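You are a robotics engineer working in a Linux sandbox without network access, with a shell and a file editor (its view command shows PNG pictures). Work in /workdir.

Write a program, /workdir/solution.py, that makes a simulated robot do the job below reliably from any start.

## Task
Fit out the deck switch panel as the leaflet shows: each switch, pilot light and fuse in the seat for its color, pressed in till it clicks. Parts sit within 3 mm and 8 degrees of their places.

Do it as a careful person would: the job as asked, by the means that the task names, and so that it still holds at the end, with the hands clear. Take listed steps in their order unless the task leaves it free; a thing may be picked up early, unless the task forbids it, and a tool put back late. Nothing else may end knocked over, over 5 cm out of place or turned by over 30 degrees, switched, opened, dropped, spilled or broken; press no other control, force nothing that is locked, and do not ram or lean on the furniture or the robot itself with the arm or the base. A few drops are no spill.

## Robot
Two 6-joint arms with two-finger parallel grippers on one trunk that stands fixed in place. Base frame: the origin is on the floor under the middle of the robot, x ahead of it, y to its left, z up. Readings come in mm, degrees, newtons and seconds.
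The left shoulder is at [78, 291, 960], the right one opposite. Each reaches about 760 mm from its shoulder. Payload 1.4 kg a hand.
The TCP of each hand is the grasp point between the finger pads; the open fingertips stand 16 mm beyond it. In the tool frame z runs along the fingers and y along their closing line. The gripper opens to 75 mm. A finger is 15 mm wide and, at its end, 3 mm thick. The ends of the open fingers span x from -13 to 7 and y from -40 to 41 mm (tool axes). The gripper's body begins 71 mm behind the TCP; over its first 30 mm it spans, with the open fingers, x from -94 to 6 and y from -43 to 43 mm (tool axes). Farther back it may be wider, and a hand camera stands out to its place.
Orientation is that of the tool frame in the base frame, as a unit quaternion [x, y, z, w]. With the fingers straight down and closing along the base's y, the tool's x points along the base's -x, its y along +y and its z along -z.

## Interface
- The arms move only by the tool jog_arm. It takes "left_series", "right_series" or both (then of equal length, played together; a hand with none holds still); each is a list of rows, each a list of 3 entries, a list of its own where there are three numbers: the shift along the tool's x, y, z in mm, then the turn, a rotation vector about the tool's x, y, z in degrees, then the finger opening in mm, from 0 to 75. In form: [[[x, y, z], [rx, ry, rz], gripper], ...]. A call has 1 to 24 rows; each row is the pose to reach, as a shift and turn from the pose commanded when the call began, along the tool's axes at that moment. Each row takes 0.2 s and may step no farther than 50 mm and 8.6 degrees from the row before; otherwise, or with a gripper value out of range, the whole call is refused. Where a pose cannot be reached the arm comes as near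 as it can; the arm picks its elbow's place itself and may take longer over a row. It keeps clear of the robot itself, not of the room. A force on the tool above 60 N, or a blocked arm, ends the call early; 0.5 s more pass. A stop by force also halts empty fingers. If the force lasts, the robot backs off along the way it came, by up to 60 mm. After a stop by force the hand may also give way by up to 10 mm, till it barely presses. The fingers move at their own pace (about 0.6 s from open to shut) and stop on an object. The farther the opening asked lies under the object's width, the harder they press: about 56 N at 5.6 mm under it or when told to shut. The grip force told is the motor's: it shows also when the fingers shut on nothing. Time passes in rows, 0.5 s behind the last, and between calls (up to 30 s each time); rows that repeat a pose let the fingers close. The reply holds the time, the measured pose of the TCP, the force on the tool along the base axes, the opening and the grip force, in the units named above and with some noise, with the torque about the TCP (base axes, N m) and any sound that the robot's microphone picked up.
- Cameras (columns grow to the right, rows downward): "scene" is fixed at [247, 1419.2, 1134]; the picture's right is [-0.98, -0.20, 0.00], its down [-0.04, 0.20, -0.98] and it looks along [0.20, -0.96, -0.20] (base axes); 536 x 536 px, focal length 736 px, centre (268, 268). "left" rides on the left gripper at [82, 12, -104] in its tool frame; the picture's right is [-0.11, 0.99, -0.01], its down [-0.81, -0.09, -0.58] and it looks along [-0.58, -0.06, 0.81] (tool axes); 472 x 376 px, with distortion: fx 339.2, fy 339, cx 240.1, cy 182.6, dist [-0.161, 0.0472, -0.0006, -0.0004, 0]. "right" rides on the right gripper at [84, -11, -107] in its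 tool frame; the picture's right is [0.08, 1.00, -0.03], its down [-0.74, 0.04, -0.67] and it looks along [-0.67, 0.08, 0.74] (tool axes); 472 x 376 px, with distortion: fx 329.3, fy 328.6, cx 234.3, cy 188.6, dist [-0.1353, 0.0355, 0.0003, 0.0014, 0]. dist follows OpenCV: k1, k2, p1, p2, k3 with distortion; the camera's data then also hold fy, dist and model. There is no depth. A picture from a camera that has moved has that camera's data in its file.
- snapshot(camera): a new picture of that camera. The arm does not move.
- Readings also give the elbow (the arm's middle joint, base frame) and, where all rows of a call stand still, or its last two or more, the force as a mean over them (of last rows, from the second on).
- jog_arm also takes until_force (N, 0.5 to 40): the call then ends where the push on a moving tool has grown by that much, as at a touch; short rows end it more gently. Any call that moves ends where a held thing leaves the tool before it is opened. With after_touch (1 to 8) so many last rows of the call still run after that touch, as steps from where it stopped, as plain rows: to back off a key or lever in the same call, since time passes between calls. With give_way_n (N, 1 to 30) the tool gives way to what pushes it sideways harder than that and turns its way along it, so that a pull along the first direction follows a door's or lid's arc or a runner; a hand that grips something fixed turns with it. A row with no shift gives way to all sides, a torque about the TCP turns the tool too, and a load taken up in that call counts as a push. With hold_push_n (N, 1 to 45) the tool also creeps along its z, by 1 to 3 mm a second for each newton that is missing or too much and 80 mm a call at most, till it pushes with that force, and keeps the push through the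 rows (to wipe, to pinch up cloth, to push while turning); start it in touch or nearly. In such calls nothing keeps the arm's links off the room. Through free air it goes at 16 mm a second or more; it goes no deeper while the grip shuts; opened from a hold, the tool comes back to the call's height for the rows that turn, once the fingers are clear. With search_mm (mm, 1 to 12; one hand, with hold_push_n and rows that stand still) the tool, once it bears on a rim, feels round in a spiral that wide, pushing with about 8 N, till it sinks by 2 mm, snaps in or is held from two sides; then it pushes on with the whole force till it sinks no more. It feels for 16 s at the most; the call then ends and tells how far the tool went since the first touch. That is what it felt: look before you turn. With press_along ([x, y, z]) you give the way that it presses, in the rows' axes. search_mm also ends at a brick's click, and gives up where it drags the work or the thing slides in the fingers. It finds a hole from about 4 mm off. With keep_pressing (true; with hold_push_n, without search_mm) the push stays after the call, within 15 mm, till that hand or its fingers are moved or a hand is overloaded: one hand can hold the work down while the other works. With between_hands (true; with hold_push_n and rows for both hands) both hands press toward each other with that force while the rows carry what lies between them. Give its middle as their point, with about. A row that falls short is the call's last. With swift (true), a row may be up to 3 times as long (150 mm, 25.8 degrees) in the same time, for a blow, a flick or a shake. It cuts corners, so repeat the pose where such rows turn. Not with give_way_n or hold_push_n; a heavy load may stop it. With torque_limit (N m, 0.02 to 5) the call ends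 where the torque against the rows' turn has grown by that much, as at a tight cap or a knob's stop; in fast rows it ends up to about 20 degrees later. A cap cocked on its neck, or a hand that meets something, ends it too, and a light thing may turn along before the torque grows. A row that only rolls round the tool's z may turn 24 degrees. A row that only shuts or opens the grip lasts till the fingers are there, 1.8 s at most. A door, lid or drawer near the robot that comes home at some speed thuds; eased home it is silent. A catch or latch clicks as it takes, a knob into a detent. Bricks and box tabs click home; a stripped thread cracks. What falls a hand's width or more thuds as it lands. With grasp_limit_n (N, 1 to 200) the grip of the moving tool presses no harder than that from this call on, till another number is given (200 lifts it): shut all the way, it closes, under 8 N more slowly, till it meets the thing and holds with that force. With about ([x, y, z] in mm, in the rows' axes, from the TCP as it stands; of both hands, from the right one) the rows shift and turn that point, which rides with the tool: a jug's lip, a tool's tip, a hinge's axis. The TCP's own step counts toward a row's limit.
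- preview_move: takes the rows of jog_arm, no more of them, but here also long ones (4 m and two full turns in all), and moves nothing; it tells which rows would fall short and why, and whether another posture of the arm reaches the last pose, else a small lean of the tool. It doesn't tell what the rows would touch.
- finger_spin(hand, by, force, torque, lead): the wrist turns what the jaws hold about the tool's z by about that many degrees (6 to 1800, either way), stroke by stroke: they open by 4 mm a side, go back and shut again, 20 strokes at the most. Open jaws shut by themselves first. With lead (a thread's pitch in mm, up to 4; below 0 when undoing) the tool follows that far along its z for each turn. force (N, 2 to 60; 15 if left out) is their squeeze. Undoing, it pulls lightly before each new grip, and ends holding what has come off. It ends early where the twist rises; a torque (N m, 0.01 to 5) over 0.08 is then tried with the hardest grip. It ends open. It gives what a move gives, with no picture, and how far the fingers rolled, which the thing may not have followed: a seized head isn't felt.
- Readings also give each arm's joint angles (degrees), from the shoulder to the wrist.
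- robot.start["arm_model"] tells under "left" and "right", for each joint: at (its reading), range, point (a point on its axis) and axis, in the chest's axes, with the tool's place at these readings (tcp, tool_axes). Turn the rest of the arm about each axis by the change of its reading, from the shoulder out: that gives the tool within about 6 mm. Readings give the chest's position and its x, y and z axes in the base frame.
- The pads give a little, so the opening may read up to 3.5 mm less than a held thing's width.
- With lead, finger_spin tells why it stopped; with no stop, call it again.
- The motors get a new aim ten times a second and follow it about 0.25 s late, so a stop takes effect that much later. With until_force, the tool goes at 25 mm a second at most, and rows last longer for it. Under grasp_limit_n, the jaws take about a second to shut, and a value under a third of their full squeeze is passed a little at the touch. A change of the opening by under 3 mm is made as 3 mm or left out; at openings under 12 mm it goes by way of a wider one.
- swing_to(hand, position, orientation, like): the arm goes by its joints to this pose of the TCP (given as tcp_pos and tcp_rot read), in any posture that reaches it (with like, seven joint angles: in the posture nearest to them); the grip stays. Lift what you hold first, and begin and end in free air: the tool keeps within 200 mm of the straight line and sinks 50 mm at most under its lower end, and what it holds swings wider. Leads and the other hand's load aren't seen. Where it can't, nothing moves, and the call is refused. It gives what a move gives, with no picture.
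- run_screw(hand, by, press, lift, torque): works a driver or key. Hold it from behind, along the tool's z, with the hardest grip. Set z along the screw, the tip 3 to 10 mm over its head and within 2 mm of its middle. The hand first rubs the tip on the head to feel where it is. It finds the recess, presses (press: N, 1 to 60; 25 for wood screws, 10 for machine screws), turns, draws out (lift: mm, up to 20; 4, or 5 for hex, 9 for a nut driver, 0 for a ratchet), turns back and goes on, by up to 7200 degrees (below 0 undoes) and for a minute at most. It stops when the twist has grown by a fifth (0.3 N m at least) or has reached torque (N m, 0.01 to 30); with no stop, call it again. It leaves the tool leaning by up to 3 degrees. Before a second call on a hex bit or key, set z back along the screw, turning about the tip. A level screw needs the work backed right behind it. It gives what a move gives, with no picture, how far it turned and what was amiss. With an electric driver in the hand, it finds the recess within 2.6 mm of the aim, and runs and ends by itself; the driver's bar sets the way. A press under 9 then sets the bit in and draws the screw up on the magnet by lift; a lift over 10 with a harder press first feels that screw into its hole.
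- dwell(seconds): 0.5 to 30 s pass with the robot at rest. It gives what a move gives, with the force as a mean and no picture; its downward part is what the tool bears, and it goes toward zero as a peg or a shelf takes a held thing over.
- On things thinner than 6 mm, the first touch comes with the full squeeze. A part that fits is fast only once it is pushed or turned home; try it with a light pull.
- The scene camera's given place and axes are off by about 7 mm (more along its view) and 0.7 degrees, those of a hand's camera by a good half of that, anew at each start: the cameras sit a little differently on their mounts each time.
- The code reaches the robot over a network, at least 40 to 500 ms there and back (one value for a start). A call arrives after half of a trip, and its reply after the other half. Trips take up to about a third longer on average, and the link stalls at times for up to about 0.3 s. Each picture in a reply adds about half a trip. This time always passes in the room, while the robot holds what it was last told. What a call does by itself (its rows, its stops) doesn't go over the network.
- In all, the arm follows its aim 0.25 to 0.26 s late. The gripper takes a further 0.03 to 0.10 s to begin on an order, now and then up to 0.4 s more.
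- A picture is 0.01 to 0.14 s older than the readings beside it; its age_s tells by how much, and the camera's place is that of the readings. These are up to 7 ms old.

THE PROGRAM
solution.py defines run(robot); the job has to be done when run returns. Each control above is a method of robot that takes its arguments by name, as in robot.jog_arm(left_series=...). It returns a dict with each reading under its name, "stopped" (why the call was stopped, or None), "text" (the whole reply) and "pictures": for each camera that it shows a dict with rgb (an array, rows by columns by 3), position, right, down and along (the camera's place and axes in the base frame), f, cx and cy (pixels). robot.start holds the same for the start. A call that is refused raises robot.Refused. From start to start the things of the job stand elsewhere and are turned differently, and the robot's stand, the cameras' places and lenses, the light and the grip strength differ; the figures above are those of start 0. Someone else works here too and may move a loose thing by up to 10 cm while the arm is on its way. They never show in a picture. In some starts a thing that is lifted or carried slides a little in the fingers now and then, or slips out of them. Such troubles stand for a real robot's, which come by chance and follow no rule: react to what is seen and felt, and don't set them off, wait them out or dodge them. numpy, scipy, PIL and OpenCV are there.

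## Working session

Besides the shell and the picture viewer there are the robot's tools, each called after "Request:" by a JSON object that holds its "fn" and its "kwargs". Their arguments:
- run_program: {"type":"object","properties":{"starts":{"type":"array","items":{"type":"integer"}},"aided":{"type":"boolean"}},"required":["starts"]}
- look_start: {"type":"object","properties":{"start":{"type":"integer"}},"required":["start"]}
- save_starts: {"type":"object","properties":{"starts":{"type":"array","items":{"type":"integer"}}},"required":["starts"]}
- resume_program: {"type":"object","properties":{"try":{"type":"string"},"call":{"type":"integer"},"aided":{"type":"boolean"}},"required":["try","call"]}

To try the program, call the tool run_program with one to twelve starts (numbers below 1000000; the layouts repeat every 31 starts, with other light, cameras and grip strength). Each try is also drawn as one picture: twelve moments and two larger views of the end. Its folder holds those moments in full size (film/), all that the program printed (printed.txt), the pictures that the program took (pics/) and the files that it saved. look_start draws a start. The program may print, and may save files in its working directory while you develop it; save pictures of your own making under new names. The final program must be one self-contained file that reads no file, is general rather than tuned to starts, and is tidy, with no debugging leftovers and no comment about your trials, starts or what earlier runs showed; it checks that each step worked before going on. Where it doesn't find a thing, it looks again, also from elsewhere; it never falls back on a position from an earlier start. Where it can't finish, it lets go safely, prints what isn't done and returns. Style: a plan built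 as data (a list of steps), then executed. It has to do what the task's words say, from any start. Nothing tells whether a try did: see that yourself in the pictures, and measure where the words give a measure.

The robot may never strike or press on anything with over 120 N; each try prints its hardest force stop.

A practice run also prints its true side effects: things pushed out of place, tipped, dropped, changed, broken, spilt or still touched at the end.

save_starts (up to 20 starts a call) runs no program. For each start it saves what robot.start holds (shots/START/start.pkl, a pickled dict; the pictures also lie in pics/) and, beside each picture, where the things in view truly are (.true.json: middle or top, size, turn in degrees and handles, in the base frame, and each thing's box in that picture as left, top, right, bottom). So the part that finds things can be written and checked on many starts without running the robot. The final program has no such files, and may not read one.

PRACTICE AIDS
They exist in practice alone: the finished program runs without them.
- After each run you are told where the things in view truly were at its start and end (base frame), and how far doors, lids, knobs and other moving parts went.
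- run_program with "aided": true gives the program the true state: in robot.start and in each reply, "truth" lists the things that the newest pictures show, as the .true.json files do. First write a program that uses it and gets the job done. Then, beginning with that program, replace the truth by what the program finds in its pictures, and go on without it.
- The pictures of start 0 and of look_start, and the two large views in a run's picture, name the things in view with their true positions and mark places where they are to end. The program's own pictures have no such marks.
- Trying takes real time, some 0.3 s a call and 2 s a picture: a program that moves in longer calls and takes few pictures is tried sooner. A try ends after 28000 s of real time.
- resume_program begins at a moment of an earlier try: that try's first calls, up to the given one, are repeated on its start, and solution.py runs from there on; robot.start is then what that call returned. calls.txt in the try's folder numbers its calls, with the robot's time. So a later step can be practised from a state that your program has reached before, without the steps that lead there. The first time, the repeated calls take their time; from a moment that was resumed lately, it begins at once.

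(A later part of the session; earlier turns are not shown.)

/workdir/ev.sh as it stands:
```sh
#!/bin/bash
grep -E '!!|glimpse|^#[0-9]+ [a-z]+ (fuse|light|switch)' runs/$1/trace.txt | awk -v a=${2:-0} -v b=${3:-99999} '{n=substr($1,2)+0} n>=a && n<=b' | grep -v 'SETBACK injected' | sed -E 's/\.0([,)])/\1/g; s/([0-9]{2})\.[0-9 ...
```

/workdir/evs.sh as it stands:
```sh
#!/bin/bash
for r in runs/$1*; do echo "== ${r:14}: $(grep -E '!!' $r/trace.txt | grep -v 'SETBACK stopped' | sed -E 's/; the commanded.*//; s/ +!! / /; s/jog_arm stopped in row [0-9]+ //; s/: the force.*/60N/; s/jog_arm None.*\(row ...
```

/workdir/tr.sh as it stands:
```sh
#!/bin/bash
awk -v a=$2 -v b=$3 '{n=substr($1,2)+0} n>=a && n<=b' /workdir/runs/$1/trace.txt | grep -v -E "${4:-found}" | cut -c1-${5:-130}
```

Request:
{"fn": "run_program", "kwargs": {"starts": [145,148,149,150,151,152,153,154,1001,54321,777777,999999]}}

```text
start 145: the program ran to its end; ended at 1887 s after 928 calls; force stops 0; side effects: none; picture: runs/037_start145/film.png
truly, at the start (base frame, mm): rocker switch middle [478.0, 243.0, 764.0], turned 89.0 degrees; pilot light middle [395.0, -366.0, 766.0], turned 155.0 degrees; fuse middle [586.0, -382.0, 771.0], turned -95.0 degrees; rocker switch middle [580.0, 395.0, 764.0], turned 114.0 degrees; pilot light middle [452.0, -371.0, 766.0], turned -119.0 degrees; fuse middle [529.0, -377.0, 771.0], turned 85.0 degrees; rocker switch middle [574.0, 275.0, 764.0], turned -84.0 degrees; pilot light middle [465.0, -216.0, 766.0], turned -36.0 degrees; fuse middle [535.0, -300.0, 771.0], turned 85.0 degrees; rocker switch middle [651.0, 331.0, 764.0], turned 81.0 degrees; pilot light middle [401.0, -289.0, 766.0], turned 70.0 degrees; fuse middle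 [542.0, -223.0, 771.0], turned 85.0 degrees; rocker switch middle [463.0, 315.0, 764.0], turned -89.0 degrees; pilot light middle [458.0, -294.0, 766.0], turned -172.0 degrees; fuse middle [592.0, -305.0, 771.0], turned 85.0 degrees; rocker switch middle [388.0, 349.0, 764.0], turned 114.0 degrees
truly, at the end (base frame, mm): rocker switch middle [523.0, 157.0, 792.0], turned 85.0 degrees; pilot light middle [561.0, 56.0, 794.0], turned -150.0 degrees; fuse middle [612.0, 149.0, 803.0], turned -95.0 degrees; rocker switch middle [518.0, 108.0, 792.0], turned 85.0 degrees; pilot light middle [552.0, -41.0, 794.0], turned -76.0 degrees; fuse middle [607.0, 100.0, 803.0], turned 85.0 degrees; rocker switch middle [504.0, -37.0, 792.0], turned -95.0 degrees; pilot light middle [570.0, 152.0, 794.0], turned 0.0 degrees; fuse middle [602.0, 51.0, 803.0], turned 85.0 degrees; rocker switch middle [500.0, -85.0, 792.0], turned 85.0 degrees; pilot light middle [556.0, 7.0, 794.0], turned 95.0 degrees; fuse middle [598.0, 3.0, 803.0], turned 85.0 degrees; rocker switch middle [514.0, 60.0, 792.0], turned -96.0 degrees; pilot light middle [566.0, 104.0, 794.0], turned -131.0 degrees; fuse middle [593.0, -45.0, 803.0], turned 85.0 degrees; rocker switch middle [509.0, 12.0, 792.0], turned 85.0 degrees
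real 1996 s cpu 61

start 148: the program ran to its end; ended at 1817 s after 982 calls; force stops 0; side effects: none; picture: runs/037_start148/film.png
truly, at the start (base frame, mm): rocker switch middle [529.0, 440.0, 749.0], turned -51.0 degrees; pilot light middle [556.0, -243.0, 752.0], turned -120.0 degrees; fuse middle [698.0, -314.0, 756.0], turned -87.0 degrees; rocker switch middle [574.0, 378.0, 749.0], turned -110.0 degrees; pilot light middle [498.0, -246.0, 752.0], turned -153.0 degrees; fuse middle [635.0, -238.0, 756.0], turned 93.0 degrees; rocker switch middle [349.0, 448.0, 749.0], turned -128.0 degrees; pilot light middle [503.0, -325.0, 752.0], turned 118.0 degrees; fuse middle [640.0, -317.0, 756.0], turned 93.0 degrees; rocker switch middle [337.0, 389.0, 749.0], turned -104.0 degrees; pilot light middle [552.0, -164.0, 752.0], turned -89.0 degrees; fuse middle [631.0, -159.0, 756.0], turned 93.0 degrees; rocker switch middle [328.0, 329.0, 749.0], turned -69.0 degrees; pilot light middle [494.0, -167.0, 752.0], turned -111.0 degrees; fuse middle [693.0, -235.0, 756.0], turned 93.0 degrees; rocker switch middle [531.0, 539.0, 749.0], turned -119.0 degrees
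truly, at the end (base frame, mm): rocker switch middle [484.0, 259.0, 778.0], turned -85.0 degrees; pilot light middle [540.0, 165.0, 780.0], turned -70.0 degrees; fuse middle [574.0, 267.0, 789.0], turned -85.0 degrees; rocker switch middle [488.0, 210.0, 778.0], turned -85.0 degrees; pilot light middle [548.0, 66.0, 780.0], turned -130.0 degrees; fuse middle [578.0, 218.0, 789.0], turned 95.0 degrees; rocker switch middle [500.0, 62.0, 778.0], turned 95.0 degrees; pilot light middle [532.0, 264.0, 780.0], turned 179.0 degrees; fuse middle [582.0, 168.0, 790.0], turned 95.0 degrees; rocker switch middle [496.0, 111.0, 778.0], turned -85.0 degrees; pilot light middle [553.0, 17.0, 780.0], turned -84.0 degrees; fuse middle [586.0, 119.0, 789.0], turned 95.0 degrees; rocker switch middle [492.0, 161.0, 778.0], turned -85.0 degrees; pilot light middle [536.0, 214.0, 780.0], turned -85.0 degrees; fuse middle [590.0, 69.0, 790.0], turned 95.0 degrees; rocker switch middle [504.0, 12.0, 778.0], turned 95.0 degrees
real 1906 s cpu 67

start 149: the program ran to its end; ended at 1625 s after 889 calls; force stops 0; side effects: none; picture: runs/037_start149/film.png
truly, at the start (base frame, mm): rocker switch middle [525.0, 402.0, 763.0], turned -81.0 degrees; pilot light middle [359.0, -341.0, 765.0], turned -85.0 degrees; fuse middle [492.0, -354.0, 769.0], turned -96.0 degrees; rocker switch middle [413.0, 241.0, 763.0], turned 113.0 degrees; pilot light middle [423.0, -270.0, 765.0], turned -165.0 degrees; fuse middle [549.0, -359.0, 769.0], turned 87.0 degrees; rocker switch middle [450.0, 393.0, 763.0], turned -71.0 degrees; pilot light middle [366.0, -264.0, 765.0], turned 145.0 degrees; fuse middle [485.0, -431.0, 769.0], turned 84.0 degrees; rocker switch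 middle [665.0, 253.0, 763.0], turned -71.0 degrees; pilot light middle [408.0, -424.0, 765.0], turned 170.0 degrees; fuse middle [500.0, -277.0, 769.0], turned 81.0 degrees; rocker switch middle [601.0, 272.0, 763.0], turned 99.0 degrees; pilot light middle [415.0, -347.0, 765.0], turned -84.0 degrees; fuse middle [556.0, -282.0, 769.0], turned -96.0 degrees; rocker switch middle [481.0, 207.0, 763.0], turned -110.0 degrees
truly, at the end (base frame, mm): rocker switch middle [540.0, 139.0, 791.0], turned -96.0 degrees; pilot light middle [577.0, 38.0, 792.0], turned -37.0 degrees; fuse middle [628.0, 130.0, 802.0], turned -96.0 degrees; rocker switch middle [535.0, 91.0, 791.0], turned 84.0 degrees; pilot light middle [582.0, 86.0, 792.0], turned -127.0 degrees; fuse middle [623.0, 82.0, 802.0], turned 84.0 degrees; rocker switch middle [530.0, 43.0, 791.0], turned -96.0 degrees; pilot light middle [587.0, 134.0, 792.0], turned 172.0 degrees; fuse middle [618.0, 34.0, 802.0], turned 84.0 degrees; rocker switch middle [514.0, -102.0, 791.0], turned -96.0 degrees; pilot light middle [562.0, -107.0, 792.0], turned -152.0 degrees; fuse middle [613.0, -14.0, 802.0], turned 84.0 degrees; rocker switch middle [520.0, -53.0, 791.0], turned 84.0 degrees; pilot light middle [567.0, -58.0, 792.0], turned -50.0 degrees; fuse middle [608.0, -63.0, 802.0], turned -96.0 degrees; rocker switch middle [525.0, -5.0, 791.0], turned -96.0 degrees
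real 1774 s cpu 62

start 150: the program ran to its end; ended at 26261 s after 12831 calls; force stops 1, the hardest at 60 N; side effects: none; picture: runs/037_start150/film.png
truly, at the start (base frame, mm): rocker switch middle [651.0, 344.0, 764.0], turned -81.0 degrees; pilot light middle [443.0, -212.0, 766.0], turned -39.0 degrees; fuse middle [622.0, -303.0, 770.0], turned 112.0 degrees; rocker switch middle [631.0, 431.0, 764.0], turned 67.0 degrees; pilot light middle [500.0, -352.0, 766.0], turned -64.0 degrees; fuse middle [593.0, -233.0, 770.0], turned 112.0 degrees; rocker switch middle [423.0, 459.0, 764.0], turned 27.0 degrees; pilot light middle [420.0, -303.0, 766.0], turned 33.0 degrees; fuse middle [513.0, -183.0, 770.0], turned 112.0 degrees; rocker switch middle [461.0, 320.0, 764.0], turned -72.0 degrees; pilot light middle [391.0, -232.0, 766.0], turned -59.0 degrees; fuse middle [565.0, -162.0, 770.0], turned -65.0 degrees; rocker switch middle [387.0, 309.0, 764.0], turned -111.0 degrees; pilot light middle [471.0, -282.0, 766.0], turned -20.0 degrees; fuse middle [570.0, -324.0, 770.0], turned 112.0 degrees; rocker switch middle [586.0, 383.0, 764.0], turned -87.0 degrees
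truly, at the end (base frame, mm): rocker switch middle [527.0, 186.0, 791.0], turned -92.0 degrees; pilot light middle [574.0, 184.0, 793.0], turned -9.0 degrees; fuse middle [614.0, 182.0, 802.0], turned -92.0 degrees; rocker switch middle [525.0, 138.0, 791.0], turned 88.0 degrees; pilot light middle [566.0, -6.0, 793.0], turned -12.0 degrees; fuse middle [612.0, 134.0, 802.0], turned -92.0 degrees; rocker switch middle [519.0, -4.0, 791.0], turned 88.0 degrees; pilot light middle [570.0, 89.0, 793.0], turned 102.0 degrees; fuse middle [610.0, 88.0, 802.0], turned -92.0 degrees; rocker switch middle [521.0, 43.0, 791.0], turned -92.0 degrees; pilot light middle [568.0, 41.0, 793.0], turned -21.0 degrees; fuse middle [627.0, -136.0, 752.0], turned -95.0 degrees; rocker switch middle [523.0, 91.0, 791.0], turned -92.0 degrees; pilot light middle [572.0, 136.0, 793.0], turned 18.0 degrees; fuse middle [604.0, -56.0, 802.0], turned -92.0 degrees; rocker switch middle [517.0, -52.0, 791.0], turned -92.0 degrees
not done: green fuse in seat 4
not done: green light in seat 3
not done: yellow light in seat 5
not done: red light in seat 6
real 26718 s cpu 733

start 151: the program ran to its end; ended at 1539 s after 890 calls; force stops 0; side effects: none; picture: runs/037_start151/film.png
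truly, at the start (base frame, mm): rocker switch middle [564.0, 377.0, 762.0], turned 132.0 degrees; pilot light middle [359.0, -247.0, 764.0], turned -43.0 degrees; fuse middle [479.0, -330.0, 768.0], turned -95.0 degrees; rocker switch middle [405.0, 235.0, 762.0], turned 102.0 degrees; pilot light middle [366.0, -174.0, 764.0], turned 59.0 degrees; fuse middle [485.0, -258.0, 768.0], turned -91.0 degrees; rocker switch middle [691.0, 365.0, 762.0], turned 100.0 degrees; pilot light middle [419.0, -179.0, 764.0], turned -25.0 degrees; fuse middle [491.0, -185.0, 768.0], turned -95.0 degrees; rocker switch middle [391.0, 476.0, 762.0], turned -128.0 degrees; pilot light middle [406.0, -324.0, 764.0], turned -49.0 degrees; fuse middle [544.0, -190.0, 768.0], turned 85.0 degrees; rocker switch middle [486.0, 434.0, 762.0], turned 130.0 degrees; pilot light middle [413.0, -251.0, 764.0], turned 117.0 degrees; fuse middle [532.0, -335.0, 768.0], turned 85.0 degrees; rocker switch middle [673.0, 308.0, 762.0], turned -108.0 degrees
truly, at the end (base frame, mm): rocker switch middle [519.0, 148.0, 788.0], turned 88.0 degrees; pilot light middle [562.0, 101.0, 790.0], turned 2.0 degrees; fuse middle [604.0, 191.0, 799.0], turned -92.0 degrees; rocker switch middle [520.0, 193.0, 788.0], turned 88.0 degrees; pilot light middle [564.0, 146.0, 790.0], turned 101.0 degrees; fuse middle [602.0, 145.0, 799.0], turned -92.0 degrees; rocker switch middle [515.0, 11.0, 788.0], turned 88.0 degrees; pilot light middle [565.0, 192.0, 790.0], turned 29.0 degrees; fuse middle [601.0, 100.0, 799.0], turned -92.0 degrees; rocker switch middle [516.0, 57.0, 788.0], turned -92.0 degrees; pilot light middle [558.0, -36.0, 790.0], turned -20.0 degrees; fuse middle [600.0, 54.0, 799.0], turned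 88.0 degrees; rocker switch middle [518.0, 102.0, 788.0], turned 88.0 degrees; pilot light middle [559.0, 10.0, 790.0], turned 139.0 degrees; fuse middle [598.0, 8.0, 798.0], turned 88.0 degrees; rocker switch middle [514.0, -34.0, 788.0], turned -92.0 degrees
real 1719 s cpu 59

start 152: the program ran to its end; ended at 1809 s after 988 calls; force stops 0; side effects: none; picture: runs/037_start152/film.png
truly, at the start (base frame, mm): rocker switch middle [380.0, 192.0, 748.0], turned 92.0 degrees; pilot light middle [514.0, -409.0, 750.0], turned 51.0 degrees; fuse middle [592.0, -389.0, 755.0], turned -73.0 degrees; rocker switch middle [619.0, 356.0, 748.0], turned 98.0 degrees; pilot light middle [437.0, -346.0, 750.0], turned 128.0 degrees; fuse middle [552.0, -233.0, 755.0], turned -75.0 degrees; rocker switch middle [398.0, 279.0, 748.0], turned 132.0 degrees; pilot light middle [457.0, -424.0, 750.0], turned -69.0 degrees; fuse middle [609.0, -218.0, 755.0], turned -75.0 degrees; rocker switch middle [499.0, 421.0, 748.0], turned 73.0 degrees; pilot light middle [474.0, -253.0, 750.0], turned -80.0 degrees; fuse middle [572.0, -311.0, 755.0], turned -75.0 degrees; rocker switch middle [398.0, 342.0, 748.0], turned -75.0 degrees; pilot light middle [417.0, -268.0, 750.0], turned -49.0 degrees; fuse middle [629.0, -296.0, 755.0], turned 105.0 degrees; rocker switch middle [512.0, 281.0, 748.0], turned -90.0 degrees
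truly, at the end (base frame, mm): rocker switch middle [519.0, 157.0, 777.0], turned 86.0 degrees; pilot light middle [560.0, 53.0, 778.0], turned 115.0 degrees; fuse middle [611.0, 150.0, 788.0], turned -94.0 degrees; rocker switch middle [515.0, 107.0, 777.0], turned 86.0 degrees; pilot light middle [553.0, -47.0, 778.0], turned 153.0 degrees; fuse middle [607.0, 100.0, 788.0], turned -94.0 degrees; rocker switch middle [504.0, -44.0, 777.0], turned 86.0 degrees; pilot light middle [568.0, 154.0, 778.0], turned -2.0 degrees; fuse middle [603.0, 49.0, 788.0], turned -94.0 degrees; rocker switch middle [500.0, -94.0, 777.0], turned 86.0 degrees; pilot light middle [557.0, 3.0, 778.0], turned -53.0 degrees; fuse middle [599.0, -1.0, 788.0], turned -94.0 degrees; rocker switch middle [511.0, 57.0, 777.0], turned -94.0 degrees; pilot light middle [564.0, 103.0, 778.0], turned -9.0 degrees; fuse middle [596.0, -51.0, 788.0], turned 86.0 degrees; rocker switch middle [507.0, 7.0, 777.0], turned -94.0 degrees
real 1939 s cpu 75

start 153: the program ran to its end; ended at 2635 s after 1232 calls; force stops 0; side effects: none; picture: runs/037_start153/film.png
truly, at the start (base frame, mm): rocker switch middle [522.0, 371.0, 755.0], turned 50.0 degrees; pilot light middle [435.0, -336.0, 757.0], turned 48.0 degrees; fuse middle [617.0, -226.0, 762.0], turned -81.0 degrees; rocker switch middle [455.0, 446.0, 755.0], turned -99.0 degrees; pilot light middle [493.0, -327.0, 757.0], turned -165.0 degrees; fuse middle [605.0, -147.0, 762.0], turned -82.0 degrees; rocker switch middle [387.0, 464.0, 755.0], turned -70.0 degrees; pilot light middle [410.0, -178.0, 757.0], turned 161.0 degrees; fuse middle [547.0, -156.0, 762.0], turned 99.0 degrees; rocker switch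 middle [640.0, 360.0, 755.0], turned 78.0 degrees; pilot light middle [422.0, -257.0, 757.0], turned -6.0 degrees; fuse middle [572.0, -314.0, 762.0], turned 99.0 degrees; rocker switch middle [374.0, 354.0, 755.0], turned -78.0 degrees; pilot light middle [480.0, -248.0, 757.0], turned -174.0 degrees; fuse middle [559.0, -235.0, 762.0], turned 99.0 degrees; rocker switch middle [592.0, 430.0, 755.0], turned -131.0 degrees
truly, at the end (base frame, mm): rocker switch middle [515.0, 193.0, 784.0], turned 94.0 degrees; pilot light middle [567.0, 146.0, 785.0], turned 95.0 degrees; fuse middle [603.0, 249.0, 795.0], turned -86.0 degrees; rocker switch middle [511.0, 243.0, 784.0], turned -86.0 degrees; pilot light middle [573.0, 46.0, 785.0], turned -134.0 degrees; fuse middle [606.0, 199.0, 795.0], turned -86.0 degrees; rocker switch middle [524.0, 43.0, 784.0], turned -86.0 degrees; pilot light middle [560.0, 246.0, 785.0], turned -143.0 degrees; fuse middle [609.0, 149.0, 795.0], turned 94.0 degrees; rocker switch middle [521.0, 93.0, 784.0], turned 94.0 degrees; pilot light middle [576.0, -4.0, 785.0], turned 27.0 degrees; fuse middle [612.0, 99.0, 795.0], turned 94.0 degrees; rocker switch middle [518.0, 143.0, 784.0], turned -86.0 degrees; pilot light middle [564.0, 196.0, 785.0], turned 106.0 degrees; fuse middle [618.0, -2.0, 795.0], turned 94.0 degrees; rocker switch middle [527.0, -7.0, 784.0], turned -86.0 degrees
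real 2707 s cpu 288

start 154: the program ran to its end; ended at 1761 s after 1020 calls; force stops 0; side effects: none; picture: runs/037_start154/film.png
truly, at the start (base frame, mm): rocker switch middle [598.0, 339.0, 752.0], turned -113.0 degrees; fuse middle [612.0, -228.0, 758.0], turned -76.0 degrees; rocker switch middle [413.0, 229.0, 752.0], turned 126.0 degrees; pilot light middle [484.0, -250.0, 754.0], turned 38.0 degrees; fuse middle [558.0, -237.0, 758.0], turned -80.0 degrees; rocker switch middle [370.0, 299.0, 752.0], turned -55.0 degrees; pilot light middle [497.0, -324.0, 754.0], turned -1.0 degrees; fuse middle [599.0, -154.0, 758.0], turned 100.0 degrees; rocker switch middle [422.0, 498.0, 752.0], turned -115.0 degrees; pilot light middle [471.0, -176.0, 754.0], turned -94.0 degrees; fuse middle [625.0, -302.0, 758.0], turned -80.0 degrees; rocker switch middle [377.0, 400.0, 752.0], turned 65.0 degrees; pilot light middle [430.0, -260.0, 754.0], turned -14.0 degrees; fuse middle [545.0, -163.0, 758.0], turned -80.0 degrees; rocker switch middle [464.0, 389.0, 752.0], turned -65.0 degrees; pilot light middle [417.0, -186.0, 754.0], turned -70.0 degrees
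truly, at the end (base frame, mm): rocker switch middle [502.0, 177.0, 779.0], turned -88.0 degrees; pilot light middle [547.0, 226.0, 780.0], turned -92.0 degrees; fuse middle [587.0, 228.0, 790.0], turned -88.0 degrees; rocker switch middle [501.0, 224.0, 779.0], turned 92.0 degrees; pilot light middle [554.0, 38.0, 780.0], turned 80.0 degrees; fuse middle [588.0, 180.0, 790.0], turned -88.0 degrees; rocker switch middle [504.0, 130.0, 779.0], turned -88.0 degrees; pilot light middle [550.0, 132.0, 780.0], turned 57.0 degrees; fuse middle [590.0, 134.0, 790.0], turned 92.0 degrees; rocker switch middle [509.0, -11.0, 779.0], turned -88.0 degrees; pilot light middle [555.0, -9.0, 780.0], turned -76.0 degrees; fuse middle [592.0, 87.0, 790.0], turned -88.0 degrees; rocker switch middle [508.0, 36.0, 779.0], turned 92.0 degrees; pilot light middle [548.0, 179.0, 780.0], turned 45.0 degrees; fuse middle [594.0, 39.0, 790.0], turned -88.0 degrees; rocker switch middle [506.0, 83.0, 779.0], turned -88.0 degrees
real 1903 s cpu 62

start 1001: the program ran to its end; ended at 2015 s after 990 calls; force stops 0; side effects: none; picture: runs/037_start1001/film.png
truly, at the start (base frame, mm): rocker switch middle [671.0, 309.0, 749.0], turned -57.0 degrees; pilot light middle [397.0, -254.0, 751.0], turned 73.0 degrees; fuse middle [582.0, -253.0, 755.0], turned 90.0 degrees; rocker switch middle [365.0, 314.0, 749.0], turned -78.0 degrees; pilot light middle [397.0, -329.0, 751.0], turned 37.0 degrees; fuse middle [527.0, -328.0, 755.0], turned -90.0 degrees; rocker switch middle [342.0, 441.0, 749.0], turned -125.0 degrees; pilot light middle [452.0, -329.0, 751.0], turned 76.0 degrees; fuse middle [527.0, -178.0, 755.0], turned -90.0 degrees; rocker switch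 middle [583.0, 391.0, 749.0], turned 91.0 degrees; pilot light middle [452.0, -253.0, 751.0], turned 131.0 degrees; fuse middle [582.0, -328.0, 755.0], turned 90.0 degrees; rocker switch middle [473.0, 329.0, 749.0], turned -54.0 degrees; pilot light middle [451.0, -178.0, 751.0], turned -63.0 degrees; fuse middle [527.0, -253.0, 755.0], turned -93.0 degrees; rocker switch middle [534.0, 488.0, 749.0], turned 115.0 degrees
truly, at the end (base frame, mm): rocker switch middle [515.0, 175.0, 776.0], turned -85.0 degrees; pilot light middle [557.0, 226.0, 778.0], turned 133.0 degrees; fuse middle [597.0, 229.0, 787.0], turned 95.0 degrees; rocker switch middle [511.0, 222.0, 776.0], turned -85.0 degrees; pilot light middle [574.0, 38.0, 778.0], turned 62.0 degrees; fuse middle [601.0, 182.0, 787.0], turned -85.0 degrees; rocker switch middle [528.0, 34.0, 776.0], turned -85.0 degrees; pilot light middle [565.0, 132.0, 778.0], turned 111.0 degrees; fuse middle [605.0, 135.0, 787.0], turned -85.0 degrees; rocker switch middle [532.0, -13.0, 776.0], turned 95.0 degrees; pilot light middle [578.0, -9.0, 778.0], turned 166.0 degrees; fuse middle [610.0, 88.0, 787.0], turned 95.0 degrees; rocker switch middle [519.0, 128.0, 776.0], turned -85.0 degrees; pilot light middle [561.0, 179.0, 778.0], turned -27.0 degrees; fuse middle [614.0, 42.0, 787.0], turned -85.0 degrees; rocker switch middle [524.0, 81.0, 776.0], turned 95.0 degrees
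real 2123 s cpu 116

start 54321: the program ran to its end; ended at 1755 s after 1014 calls; force stops 1, the hardest at 60 N; side effects: none; picture: runs/037_start54321/film.png
truly, at the start (base frame, mm): rocker switch middle [671.0, 309.0, 749.0], turned -57.0 degrees; pilot light middle [397.0, -254.0, 751.0], turned 73.0 degrees; fuse middle [582.0, -253.0, 755.0], turned 90.0 degrees; rocker switch middle [365.0, 314.0, 749.0], turned -78.0 degrees; pilot light middle [397.0, -329.0, 751.0], turned 37.0 degrees; fuse middle [527.0, -328.0, 755.0], turned -90.0 degrees; rocker switch middle [342.0, 441.0, 749.0], turned -125.0 degrees; pilot light middle [452.0, -329.0, 751.0], turned 76.0 degrees; fuse middle [527.0, -178.0, 755.0], turned -90.0 degrees; rocker switch middle [583.0, 391.0, 749.0], turned 91.0 degrees; pilot light middle [452.0, -253.0, 751.0], turned 131.0 degrees; fuse middle [582.0, -328.0, 755.0], turned 90.0 degrees; rocker switch middle [473.0, 329.0, 749.0], turned -54.0 degrees; pilot light middle [451.0, -178.0, 751.0], turned -63.0 degrees; fuse middle [527.0, -253.0, 755.0], turned -93.0 degrees; rocker switch middle [534.0, 488.0, 749.0], turned 115.0 degrees
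truly, at the end (base frame, mm): rocker switch middle [515.0, 175.0, 776.0], turned -85.0 degrees; fuse middle [597.0, 229.0, 787.0], turned 95.0 degrees; rocker switch middle [511.0, 222.0, 776.0], turned -85.0 degrees; pilot light middle [561.0, 179.0, 778.0], turned 43.0 degrees; fuse middle [601.0, 182.0, 787.0], turned -85.0 degrees; rocker switch middle [528.0, 34.0, 776.0], turned -85.0 degrees; pilot light middle [565.0, 132.0, 778.0], turned 112.0 degrees; fuse middle [606.0, 135.0, 787.0], turned -85.0 degrees; rocker switch middle [532.0, -13.0, 776.0], turned 95.0 degrees; pilot light middle [578.0, -9.0, 778.0], turned 168.0 degrees; fuse middle [610.0, 88.0, 787.0], turned 95.0 degrees; rocker switch middle [519.0, 128.0, 776.0], turned -85.0 degrees; pilot light middle [574.0, 38.0, 778.0], turned -76.0 degrees; fuse middle [614.0, 42.0, 787.0], turned -85.0 degrees; rocker switch middle [524.0, 81.0, 776.0], turned 95.0 degrees; pilot light middle [570.0, 85.0, 778.0], turned 74.0 degrees
real 1896 s cpu 80

start 777777: the program ran to its end; ended at 2418 s after 1144 calls; force stops 1, the hardest at 60 N; side effects: none; picture: runs/037_start777777/film.png
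truly, at the start (base frame, mm): rocker switch middle [473.0, 264.0, 761.0], turned -83.0 degrees; pilot light middle [382.0, -242.0, 763.0], turned 39.0 degrees; fuse middle [500.0, -402.0, 768.0], turned -94.0 degrees; rocker switch middle [504.0, 434.0, 761.0], turned -116.0 degrees; pilot light middle [370.0, -392.0, 763.0], turned -130.0 degrees; fuse middle [511.0, -252.0, 768.0], turned -94.0 degrees; rocker switch middle [538.0, 376.0, 761.0], turned 101.0 degrees; pilot light middle [376.0, -317.0, 763.0], turned 121.0 degrees; fuse middle [505.0, -327.0, 768.0], turned -96.0 degrees; rocker switch middle [629.0, 418.0, 761.0], turned 65.0 degrees; pilot light middle [436.0, -246.0, 763.0], turned -25.0 degrees; fuse middle [560.0, -331.0, 768.0], turned -94.0 degrees; rocker switch middle [565.0, 295.0, 761.0], turned 77.0 degrees; pilot light middle [425.0, -396.0, 763.0], turned -163.0 degrees; fuse middle [554.0, -406.0, 768.0], turned -94.0 degrees; rocker switch middle [375.0, 211.0, 761.0], turned 58.0 degrees
truly, at the end (base frame, mm): rocker switch middle [542.0, 162.0, 788.0], turned -94.0 degrees; pilot light middle [588.0, 159.0, 790.0], turned 80.0 degrees; fuse middle [628.0, 157.0, 799.0], turned -94.0 degrees; rocker switch middle [539.0, 115.0, 788.0], turned -93.0 degrees; pilot light middle [576.0, -29.0, 790.0], turned -88.0 degrees; fuse middle [625.0, 110.0, 799.0], turned -94.0 degrees; rocker switch middle [536.0, 68.0, 788.0], turned 86.0 degrees; pilot light middle [582.0, 65.0, 790.0], turned 178.0 degrees; fuse middle [622.0, 63.0, 799.0], turned -94.0 degrees; rocker switch middle [527.0, -73.0, 788.0], turned 87.0 degrees; pilot light middle [573.0, -76.0, 790.0], turned -13.0 degrees; fuse middle [619.0, 16.0, 799.0],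 turned -94.0 degrees; rocker switch middle [530.0, -26.0, 788.0], turned 86.0 degrees; pilot light middle [585.0, 112.0, 790.0], turned -118.0 degrees; fuse middle [616.0, -31.0, 799.0], turned -94.0 degrees; rocker switch middle [533.0, 21.0, 788.0], turned 87.0 degrees
real 2504 s cpu 181

start 999999: the program ran to its end; ended at 1527 s after 883 calls; force stops 0; side effects: none; picture: runs/037_start999999/film.png
truly, at the start (base frame, mm): rocker switch middle [558.0, 408.0, 764.0], turned 82.0 degrees; pilot light middle [426.0, -321.0, 766.0], turned -133.0 degrees; fuse middle [575.0, -155.0, 770.0], turned -81.0 degrees; rocker switch middle [400.0, 300.0, 764.0], turned -93.0 degrees; pilot light middle [477.0, -313.0, 766.0], turned -121.0 degrees; fuse middle [586.0, -224.0, 770.0], turned 99.0 degrees; rocker switch middle [491.0, 363.0, 764.0], turned 95.0 degrees; pilot light middle [455.0, -174.0, 766.0], turned -21.0 degrees; fuse middle [535.0, -232.0, 770.0], turned 99.0 degrees; rocker switch middle [338.0, 310.0, 764.0], turned -51.0 degrees; pilot light middle [415.0, -252.0, 766.0], turned 140.0 degrees; fuse middle [546.0, -302.0, 770.0], turned -81.0 degrees; rocker switch middle [361.0, 202.0, 764.0], turned -114.0 degrees; pilot light middle [404.0, -182.0, 766.0], turned 34.0 degrees; fuse middle [597.0, -294.0, 770.0], turned -81.0 degrees; rocker switch middle [382.0, 461.0, 764.0], turned -108.0 degrees
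truly, at the end (base frame, mm): rocker switch middle [504.0, 126.0, 789.0], turned 90.0 degrees; pilot light middle [547.0, 82.0, 791.0], turned -87.0 degrees; fuse middle [585.0, 169.0, 799.0], turned -90.0 degrees; rocker switch middle [505.0, 170.0, 789.0], turned -91.0 degrees; pilot light middle [546.0, -7.0, 791.0], turned -90.0 degrees; fuse middle [585.0, 125.0, 799.0], turned 90.0 degrees; rocker switch middle [503.0, -6.0, 789.0], turned 89.0 degrees; pilot light middle [548.0, 170.0, 791.0], turned 9.0 degrees; fuse middle [584.0, 81.0, 799.0], turned 90.0 degrees; rocker switch middle [504.0, 38.0, 789.0], turned -90.0 degrees; pilot light middle [547.0, 38.0, 791.0], turned 163.0 degrees; fuse middle [584.0, 37.0, 799.0], turned -90.0 degrees; rocker switch middle [504.0, 82.0, 789.0], turned -90.0 degrees; pilot light middle [547.0, 126.0, 791.0], turned 68.0 degrees; fuse middle [584.0, -51.0, 799.0], turned -90.0 degrees; rocker switch middle [503.0, -50.0, 789.0], turned -90.0 degrees
real 1651 s cpu 57
```

```bash
cd /workdir; ./evs.sh 037 50 14; ls -la runs/037_start150/log.pkl; df -h /workdir | tail -1; ./ev.sh 037_start150 0 1500 150 | head -50
```

```text
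== 1001: #145 (right hand): the held thing left the tool|#748 the part is not where it was|
== 145: 
== 148: #808 the part is not where it was|
== 149: #298 RIM|#553 SLID 3.3 [0.9, 1.52, 1.71, 1.4]|#673 RIM|
== 150: #164 RIM|#175 RIM|#185 RIM|#198 RIM|#206 RIM|#221 RIM|#232 RIM|#245 RIM|#245 PUT BACK le")|#292 RIM|#311 RIM|#323 RIM|#334 RIM|#347 RIM|
== 151: 
== 152: #161 RIM|#253 RIM|#715 RIM|#739 the part is not where it was|
== 153: #568 (left hand): the held thing left the tool|#807 SLID 3.1 [1.08, 1.36, 1.5, 1.31, 1.25]|
== 154: #232 RIM|#247 RIM|#260 RIM|#306 RIM|#349 RIM|#658 RIM|
== 54321: #185 RIM|#218 (right hand): the held thing left the tool|#504 RIM|#573 (left hand)60N|#742 (right hand): the arm was blocked (hand on so|#857 SLID 3.4 [1.96]|
== 777777: #558 the arm cannot press so hard in this posture|#686 (right hand)60N|#838 (right hand): the arm was blocked|#949 the part is not where it was|
== 999999: 
-rw-r--r-- 1 agent agent 450326524 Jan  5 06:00 runs/037_start150/log.pkl
/dev/vda        252G   12G   70G  14% /
#132 blue fuse 1 [ 624 -306 769] r w29 lean40 seat5 > l w29 lean42 seat1 c15
#164 !! RIM
#175 !! RIM
#185 !! RIM
#198 !! RIM
#206 !! RIM
#221 !! RIM
#232 !! RIM
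#245 !! RIM
#245 !! PUT BACK le")
#262 blue fuse 1 [ 624 -306 769] r w29 lean40 seat5 > l w29 lean42 seat1 c15
#292 !! RIM
#311 !! RIM
#323 !! RIM
#334 !! RIM
#347 !! RIM
#360 !! RIM
#371 !! RIM
#382 !! RIM
#382 !! PUT BACK le")
#408 blue fuse 1 [ 625 -303 769] r w29 lean40 seat5 > l w29 lean42 seat1 c15
#444 !! RIM
#453 !! RIM
#464 !! RIM
#475 !! RIM
#487 !! RIM
#493 !! RIM
#501 !! RIM
#516 !! RIM
#516 !! PUT BACK le")
#533 blue fuse 1 [ 623 -305 769] r w29 lean40 seat5 > l w29 lean42 seat1 c15
#563 !! RIM
#572 !! RIM
#584 !! RIM
#594 !! RIM
#603 !! RIM
#613 !! RIM
#622 !! RIM
#638 !! RIM
#638 !! PUT BACK le")
#652 !! RIM
#661 !! RIM
#668 !! RIM
#678 !! RIM
#689 blue fuse 1 [ 621 -303 769] r w29 lean40 seat5 > l w29 lean42 seat1 c15
#721 !! RIM
#737 !! RIM
#747 !! RIM
#758 !! RIM
#767 !! RIM
```

```bash
cd /workdir && grep -E '^#[0-9]+ (panel|search)' runs/037_start*/trace.txt | cut -c5-140; ./tr.sh 037_start150 130 225 'found|push' 110
```

```text
/037_start1001/trace.txt:#5 search 6
/037_start1001/trace.txt:#52 search 6
/037_start1001/trace.txt:#92 panel [565.4 108.  773.4   0.1   1. ] 38 chi [2.3 3.  3.7]
/037_start145/trace.txt:#5 search 6
/037_start145/trace.txt:#49 search 6
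/037_start145/trace.txt:#90 panel [556.5  31.8 790.3  -0.1   1. ] 38 chi [2.3 3.9 4.2]
/037_start148/trace.txt:#5 search 6
/037_start148/trace.txt:#56 search 6
/037_start148/trace.txt:#96 panel [540.  140.  776.    0.1   1.1] 38 chi [2.7 3.8 5.9]
/037_start149/trace.txt:#5 search 6
/037_start149/trace.txt:#49 search 6
/037_start149/trace.txt:#91 panel [573.   13.5 789.1  -0.1   1. ] 38 chi [2.  3.4 4.9]
/037_start150/trace.txt:#5 search 6
/037_start150/trace.txt:#52 search 6
/037_start150/trace.txt:#94 panel [568.1  66.  787.   -0.    1. ] 37 chi [ 4.7  9.5 23.6]
/037_start151/trace.txt:#5 search 6
/037_start151/trace.txt:#51 search 6
/037_start151/trace.txt:#90 panel [559.5  77.6 786.1  -0.    1. ] 38 chi [2.5 3.5 6. ]
/037_start152/trace.txt:#5 search 6
/037_start152/trace.txt:#56 search 6
/037_start152/trace.txt:#97 panel [556.   29.1 774.9  -0.1   1.1] 38 chi [2.5 3.5 5.7]
/037_start153/trace.txt:#5 search 6
/037_start153/trace.txt:#54 search 6
/037_start153/trace.txt:#92 panel [566.  121.5 782.5   0.1   1.1] 38 chi [2.8 3.7 5.3]
/037_start154/trace.txt:#5 search 6
/037_start154/trace.txt:#51 search 6
/037_start154/trace.txt:#91 panel [547.3 108.7 776.7   0.    1. ] 38 chi [2.9 4.9 5.6]
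/037_start54321/trace.txt:#5 search 6
/037_start54321/trace.txt:#51 search 6
/037_start54321/trace.txt:#90 panel [564.4 108.  772.6   0.1   1. ] 38 chi [2.7 3.5 7.9]
/037_start777777/trace.txt:#5 search 6
/037_start777777/trace.txt:#52 search 6
/037_start777777/trace.txt:#92 panel [578.4  40.  785.2  -0.1   1. ] 38 chi [2.2 3.6 4.3]
/037_start999999/trace.txt:#5 search 6
/037_start999999/trace.txt:#52 search 6
/037_start999999/trace.txt:#94 panel [544.7  60.  787.5  -0.    0.9] 38 chi [2.7 4.2 5.6]
#132 blue fuse 1 [ 624.5 -306.   769.4] [ 0.  0. 90.] r w29 lean40 seat5 > l w29 lean42 seat1 c15
#136    part 1.88 -1.7 0.9 -0.0 | -0.0 0.0 -0.3
#138    part 1.39 0.5 -0.7 -0.9 | 0.0 0.0 -0.0
#140    part 1.54 0.3 -0.3 0.0 | 0.0 0.0 0.0
#144    part 1.53 0.5 0.0 0.3 | 0.0 0.0 -0.1
#144   at part 3 -1.1 0.2 0.0 | -0.0 0.1 -0.1
#145   shut 0.9 -1.3 0.9 | -0.4 -0.3 -0.2 28.5
#148    held 1.34 w 28.5 1.5 0.7 1.5 | 0.4 -0.5 -0.1
#152    held 1.41 w 28.5 1.4 0.1 1.7 | 0.2 -0.7 -0.1
#152    panel 0.39 197 0.0 0.0 0.0 | 0.0 0.0 0.0
#154    held 1.46 w 28.5 1.3 0.0 1.5 | 0.2 -0.4 -0.1
#154    panel 0.34 203 0.0 0.0 0.0 | 0.0 0.0 0.0
#159   hover 0 5 -0.2 -0.1 14.8 | 0.4 -0.1 -0.4
#160    down 0.3 0.4 10.0 | 0.1 -0.3 0.1 [-3.  -1.   4.9]
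#162    stroke 7 (0.0, 11) -0.9 1.4 8.5 | 0.1 -0.1 0.2 [-3.4 -0.9  5.8] False
#163    stroke 11 (0.0, 17) -1.0 1.3 8.3 | 0.0 -0.0 0.2 [-4.8 -2.9  4.9] False
#164    stroke 16 (0.0, 25) -0.6 1.4 8.5 | -0.0 0.1 0.2 [-4.7 -3.3  4.2] False
#164 !! RIM
#167    held 1.41 w 28.5 1.1 0.1 1.9 | 0.2 -0.7 -0.1
#167    panel 0.33 212 0.0 0.0 0.0 | 0.0 0.0 0.0
#170   hover -2 3 -2.1 0.4 16.3 | 0.0 -0.2 -0.0
#171    down -1.7 0.8 10.4 | 0.2 -0.4 -0.1 [-1.2 -2.   2.5]
#173    stroke 7 (0.0, 11) -2.4 0.7 8.8 | 0.1 -0.2 -0.0 [-4.4 -2.7  5.6] False
#174    stroke 11 (0.0, 17) -2.4 0.7 8.5 | 0.1 -0.1 0.1 [-4.6 -2.5  4.8] False
#175    stroke 16 (0.0, 25) -2.1 0.4 8.9 | 0.1 -0.3 0.0 [-3.9 -1.8  4.4] False
#175 !! RIM
#178    held 1.40 w 28.5 1.3 0.0 1.6 | 0.2 -0.9 -0.1
#178    panel 0.35 198 0.0 0.0 0.0 | 0.0 0.0 0.0
#183   hover 2 5 1.9 0.2 15.6 | 0.2 0.0 0.2
#184    down 7.0 2.2 15.1 | 0.8 -1.4 -0.1 [0.3 0.9 3.6]
#185 !! RIM
#188    held 1.40 w 28.5 1.5 0.1 1.5 | 0.2 -1.2 -0.1
#188    panel 0.34 202 0.0 0.0 0.0 | 0.0 0.0 0.0
#193   hover 0 5 -0.3 0.3 15.8 | 0.1 -0.3 -0.1
#194    down -1.1 -0.1 10.1 | 0.0 -0.1 -0.1 [-1.1 -1.5  2.5]
#196    stroke 7 (0.0, 11) -1.7 -0.3 9.0 | 0.0 -0.1 0.0 [-1.   1.5  4.3] False
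#197    stroke 11 (0.0, 17) -1.7 -0.4 8.7 | 0.0 -0.1 0.0 [-2.7 -1.9  5. ] False
#198    stroke 16 (0.0, 25) -1.6 0.2 9.0 | 0.2 -0.1 0.0 [ 0.2 -0.1  4.7] False
#198 !! RIM
#201    held 1.44 w 28.5 1.5 0.1 1.6 | 0.3 -1.3 -0.1
#201    panel 0.35 214 0.0 0.0 0.0 | 0.0 0.0 0.0
#201   hover -4 0 -4.2 0.1 17.1 | -0.1 0.1 0.1
#202    down -1.8 1.7 10.2 | 0.4 -0.6 0.1 [-1.1 -0.3  2.8]
#204    stroke 7 (0.0, 11) -2.2 1.9 8.7 | 0.3 -0.4 0.2 [-4.7 -1.9  5.5] False
#205    stroke 11 (0.0, 17) -2.0 2.0 8.8 | 0.1 -0.1 0.3 [-2.  -0.3  5.3] False
#206    stroke 16 (0.0, 25) -1.8 1.4 8.3 | 0.0 -0.3 0.1 [-4.3 -3.4  4.3] False
#206 !! RIM
#209    held 1.47 w 28.5 1.6 0.1 1.5 | 0.3 -1.2 -0.1
#209    panel 0.34 197 0.0 0.0 0.0 | 0.0 0.0 0.0
#216   hover 4 7 3.4 -0.5 16.0 | 0.0 0.4 0.3
#217    down 2.7 -0.7 10.7 | -0.5 -0.1 -0.1 [-1.7  1.1  5.7]
#219    stroke 7 (0.0, 11) 1.5 -0.1 9.0 | -0.4 -0.0 0.0 [-1.5 -0.4  7.8] False
#220    stroke 11 (0.0, 17) 1.2 -0.1 8.9 | -0.3 -0.2 0.1 [-0.1  1.2  8.4] False
#221    stroke 16 (0.0, 25) 1.1 -0.3 8.8 | -0.3 -0.2 -0.0 [-5.6 -1.7  5.9] False
#221 !! RIM
#224    held 1.45 w 28.5 1.7 0.1 1.5 | 0.3 -1.2 -0.1
#224    panel 0.34 208 0.0 0.0 0.0 | 0.0 0.0 0.0
```

```bash
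cd /workdir && ./ev.sh 037_start150 0 99999 80 | awk '/RIM/{r++;next} /glimpse/{g++;next} {if(r)printf "(%d RIM) ",r; if(g)printf "(%d gl) ",g; r=0;g=0; if($0~/!!/){sub(/^#[0-9]+ !! /,"");printf "%s; ",substr($0,1,22)} else {gsub(/\[.*\]/,"");printf "\n%s ",$0}}' | cut -c1-150 | awk 'NR%2==0 || NR<14' | head -80; cat crop.py
```

```text
#132 blue fuse 1  r w29 lean40 seat5 > l w29 lean42 seat1 c15 (8 RIM) PUT BACK le"); 
#262 blue fuse 1  r w29 lean40 seat5 > l w29 lean42 seat1 c15 (8 RIM) PUT BACK le"); 
#408 blue fuse 1  r w29 lean40 seat5 > l w29 lean42 seat1 c15 (8 RIM) PUT BACK le"); 
#533 blue fuse 1  r w29 lean40 seat5 > l w29 lean42 seat1 c15 (8 RIM) PUT BACK le"); (4 RIM) 
#689 blue fuse 1  r w29 lean40 seat5 > l w29 lean42 seat1 c15 (8 RIM) PUT BACK le"); (1 RIM) 
#824 blue fuse 1  r w29 lean40 seat5 > l w29 lean42 seat1 c15 (8 RIM) PUT BACK le"); 
#948 blue fuse 1  r w29 lean40 seat5 > l w29 lean42 seat1 c15 (8 RIM) PUT BACK le"); 
#1071 blue fuse 1  r w29 lean40 seat5 > l w29 lean42 seat1 c15 (8 RIM) PUT BACK le"); (1 RIM) 
#1217 blue fuse 1  r w29 lean40 seat5 > l w29 lean42 seat1 c15 (8 RIM) PUT BACK le"); (4 RIM) 
#1380 blue fuse 1  r w29 lean40 seat5 > l w29 lean42 seat1 c15 (8 RIM) PUT BACK le"); 
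#1503 red fuse 2  r w29 lean40 seat5 > l w29 lean42 seat2 c15 SETBACK the part is no; 
#1527 red fuse 2  r w29 lean40 seat5 > l w29 lean42 seat2 c15 (8 RIM) PUT BACK le"); 
#1644 red fuse 2  r w29 lean40 seat5 > l w29 lean42 seat2 c15 (8 RIM) PUT BACK le"); 
#1896 red fuse 2  r w29 lean40 seat5 > l w29 lean42 seat2 c15 (8 RIM) PUT BACK le"); (8 RIM) SETBACK the part does ; (1 gl) 
#2133 red fuse 2  l w29 lean54 seat2 c11 
#2297 orange fuse 3  r w29 lean40 seat5 > l w29 lean42 seat3 c15 (8 RIM) PUT BACK le"); (8 RIM) SETBACK the part does ; (1 gl) 
#2516 orange fuse 3  l w29 lean54 seat3 c11 
#2680 green fuse 4  r w29 lean40 seat5 > l w29 lean42 seat4 c15 (8 RIM) PUT BACK le"); (8 RIM) SETBACK the part does ; (1 gl) 
#2894 yellow fuse 5  r w29 lean40 seat5 c7 (8 RIM) PUT BACK le"); 
#3166 yellow fuse 5  r w29 lean40 seat5 c7 (8 RIM) PUT BACK le"); 
#3427 yellow fuse 5  r w29 lean40 seat5 c7 (8 RIM) PUT BACK le"); (4 RIM) 
#3727 yellow fuse 5  r w29 lean40 seat5 c7 (8 RIM) PUT BACK le"); 
#4051 yellow fuse 5  r w29 lean19 (373,70) tilt90 > l 
#4113 yellow fuse 6  r w29 lean32 seat6 c6 (8 RIM) PUT BACK le"); 
#4348 yellow fuse 6  r w29 lean32 seat6 c6 (8 RIM) PUT BACK le"); 
#4609 yellow fuse 6  r w29 lean32 seat6 c6 (8 RIM) PUT BACK le"); 
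#4876 yellow fuse 6  r w29 lean32 seat6 c6 (8 RIM) PUT BACK le"); (1 RIM) 
#5137 yellow fuse 6  r w29 lean32 seat6 c6 (8 RIM) PUT BACK le"); 
#5396 blue fuse 1  r w29 lean32 seat6 > l w29 lean50 seat1 c16 SETBACK the part is no; 
#5557 blue fuse 1  r w29 lean32 seat6 > l w29 lean50 seat1 c15 (8 RIM) PUT BACK le"); 
#5802 blue fuse 1  r w29 lean32 seat6 > l w29 lean50 seat1 c15 (8 RIM) PUT BACK le"); 
#6058 blue fuse 1  r w29 lean32 seat6 > l w29 lean50 seat1 c16 (8 RIM) PUT BACK le"); 
#6342 blue fuse 1  r w29 lean32 seat6 > l w29 lean50 seat1 c16 (8 RIM) PUT BACK le"); 
#6594 yellow fuse 6  r w29 lean32 seat6 c6 (8 RIM) PUT BACK le"); 
#6856 yellow fuse 6  r w29 lean32 seat6 c6 (8 RIM) PUT BACK le"); 
#7116 yellow fuse 6  r w29 lean32 seat6 c6 (8 RIM) PUT BACK le"); 
#7396 yellow fuse 6  r w29 lean32 seat6 c6 (8 RIM) PUT BACK le"); (1 RIM) 
#7669 yellow fuse 6  r w29 lean32 seat6 c6 (8 RIM) PUT BACK le"); 
#7931 blue fuse 1  r w29 lean32 seat6 > l w29 lean50 seat1 c16 (8 RIM) PUT BACK le"); jog_arm stopped in row; SETBACK stopped in row; (1 gl) 
#8100 blue fuse 1  l w29 lean54 seat1 c11 NO ROUTE green fuse 4 ; 
#8281 yellow fuse 6  r w29 lean32 seat6 c6 (8 RIM) PUT BACK le"); 
#8528 yellow fuse 6  r w29 lean32 seat6 c6 (8 RIM) PUT BACK le"); 
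#8761 yellow fuse 6  r w29 lean32 seat6 c6 (8 RIM) PUT BACK le"); 
#8901 yellow fuse 6  r w29 lean18 (374,91) tilt90 >  
#8966 green light 1  l w15 lean32 seat1 c6 
#9120 yellow light 2  l w15 lean48 seat2 c9 
#9355 green light 3  l w15 lean30 seat3 c6 
#9435 green light 3  l w15 lean26 seat3 c5 NO ROUTE green light 3; 
#9495 yellow light 5  r w15 lean28 seat5 c5 (8 RIM) PUT BACK le"); 
#9768 yellow light 5  r w15 lean28 seat5 c5 (8 RIM) PUT BACK le"); 
#10013 yellow light 5  r w15 lean28 seat5 c5 (8 RIM) PUT BACK le"); (8 RIM) SETBACK the part does ; 
#10241 yellow light 5  r w15 lean54 seat5 c11 SETBACK the arm cannot; 
#10322 yellow light 5  r w15 lean30 seat5 c5 NO ROUTE yellow light ; 
#10488 red light 6  r w15 lean24 seat6 c5 (8 RIM) PUT BACK le"); 
#10768 red light 6  r w15 lean24 seat6 c5 (8 RIM) PUT BACK le"); 
#11033 red light 6  r w15 lean24 seat6 c5 (8 RIM) PUT BACK le"); 
#11308 red light 6  r w15 lean24 seat6 c5 (8 RIM) PUT BACK le"); 
#11596 red light 6  r w15 lean24 seat6 c5 (8 RIM) PUT BACK le"); NO ROUTE green light 3; NO ROUTE yellow light ; 
#11891 red light 6  r w15 lean24 seat6 c5 (8 RIM) PUT BACK le"); jog_arm None ["right h; (1 RIM) jog_arm None ["right h; (1 RIM) jog_arm None ["right 
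#12250 red light 6  r w15 lean24 seat6 c5 (8 RIM) PUT BACK le"); 
#12399 red light 6  r w15 lean24 seat6 c5 
#12494 red light 6  r w17 lean30 (374,-73) tilt90 > r  
#12575 red light 6  r w15 lean26 seat6 c5 NO ROUTE green light 3; NO ROUTE yellow light ; 
#12628 black switch 1  l w20 lean32 seat1 c5 
#12696 white switch 3  l w20 lean20 seat3 c4 
#12760 white switch 5  l w20 lean26 seat5 c6 
# crop.py cols size scale run:i,i,i run:i,...
exec(open('/workdir/dev.py').read())
cols,size,k=int(sys.argv[1]),int(sys.argv[2]),float(sys.argv[3]);ims=[]
for spec in sys.argv[4:]:
    run,ids=spec.split(':');ids=[int(x) for x in ids.split(',')]
    panel,st,_=pickle.load(open(f'/workdir/runs/{run}/state.pkl','rb'))
    S={a.i:a for a in shots(run)}
    for i in ids:
        a=S[max(j for j in S if j<=i)]
        v=see(a,st[a.hand][0],3,st[a.hand][2])
        c=v.project(moved(inverse(v.pose)@v.tool,[6,0,18]))
        im=draw(v,[],k,(c[0],c[1],size,size)) if size else draw(v,[],k)
        cv2.putText(im,f'{run[9:]} {a.i} {a.hand[0]}',(3,16),0,.6,(0,255,255),2);ims.append(im)
    del S
mont(ims,'/workdir/v/a.png',cols)
```

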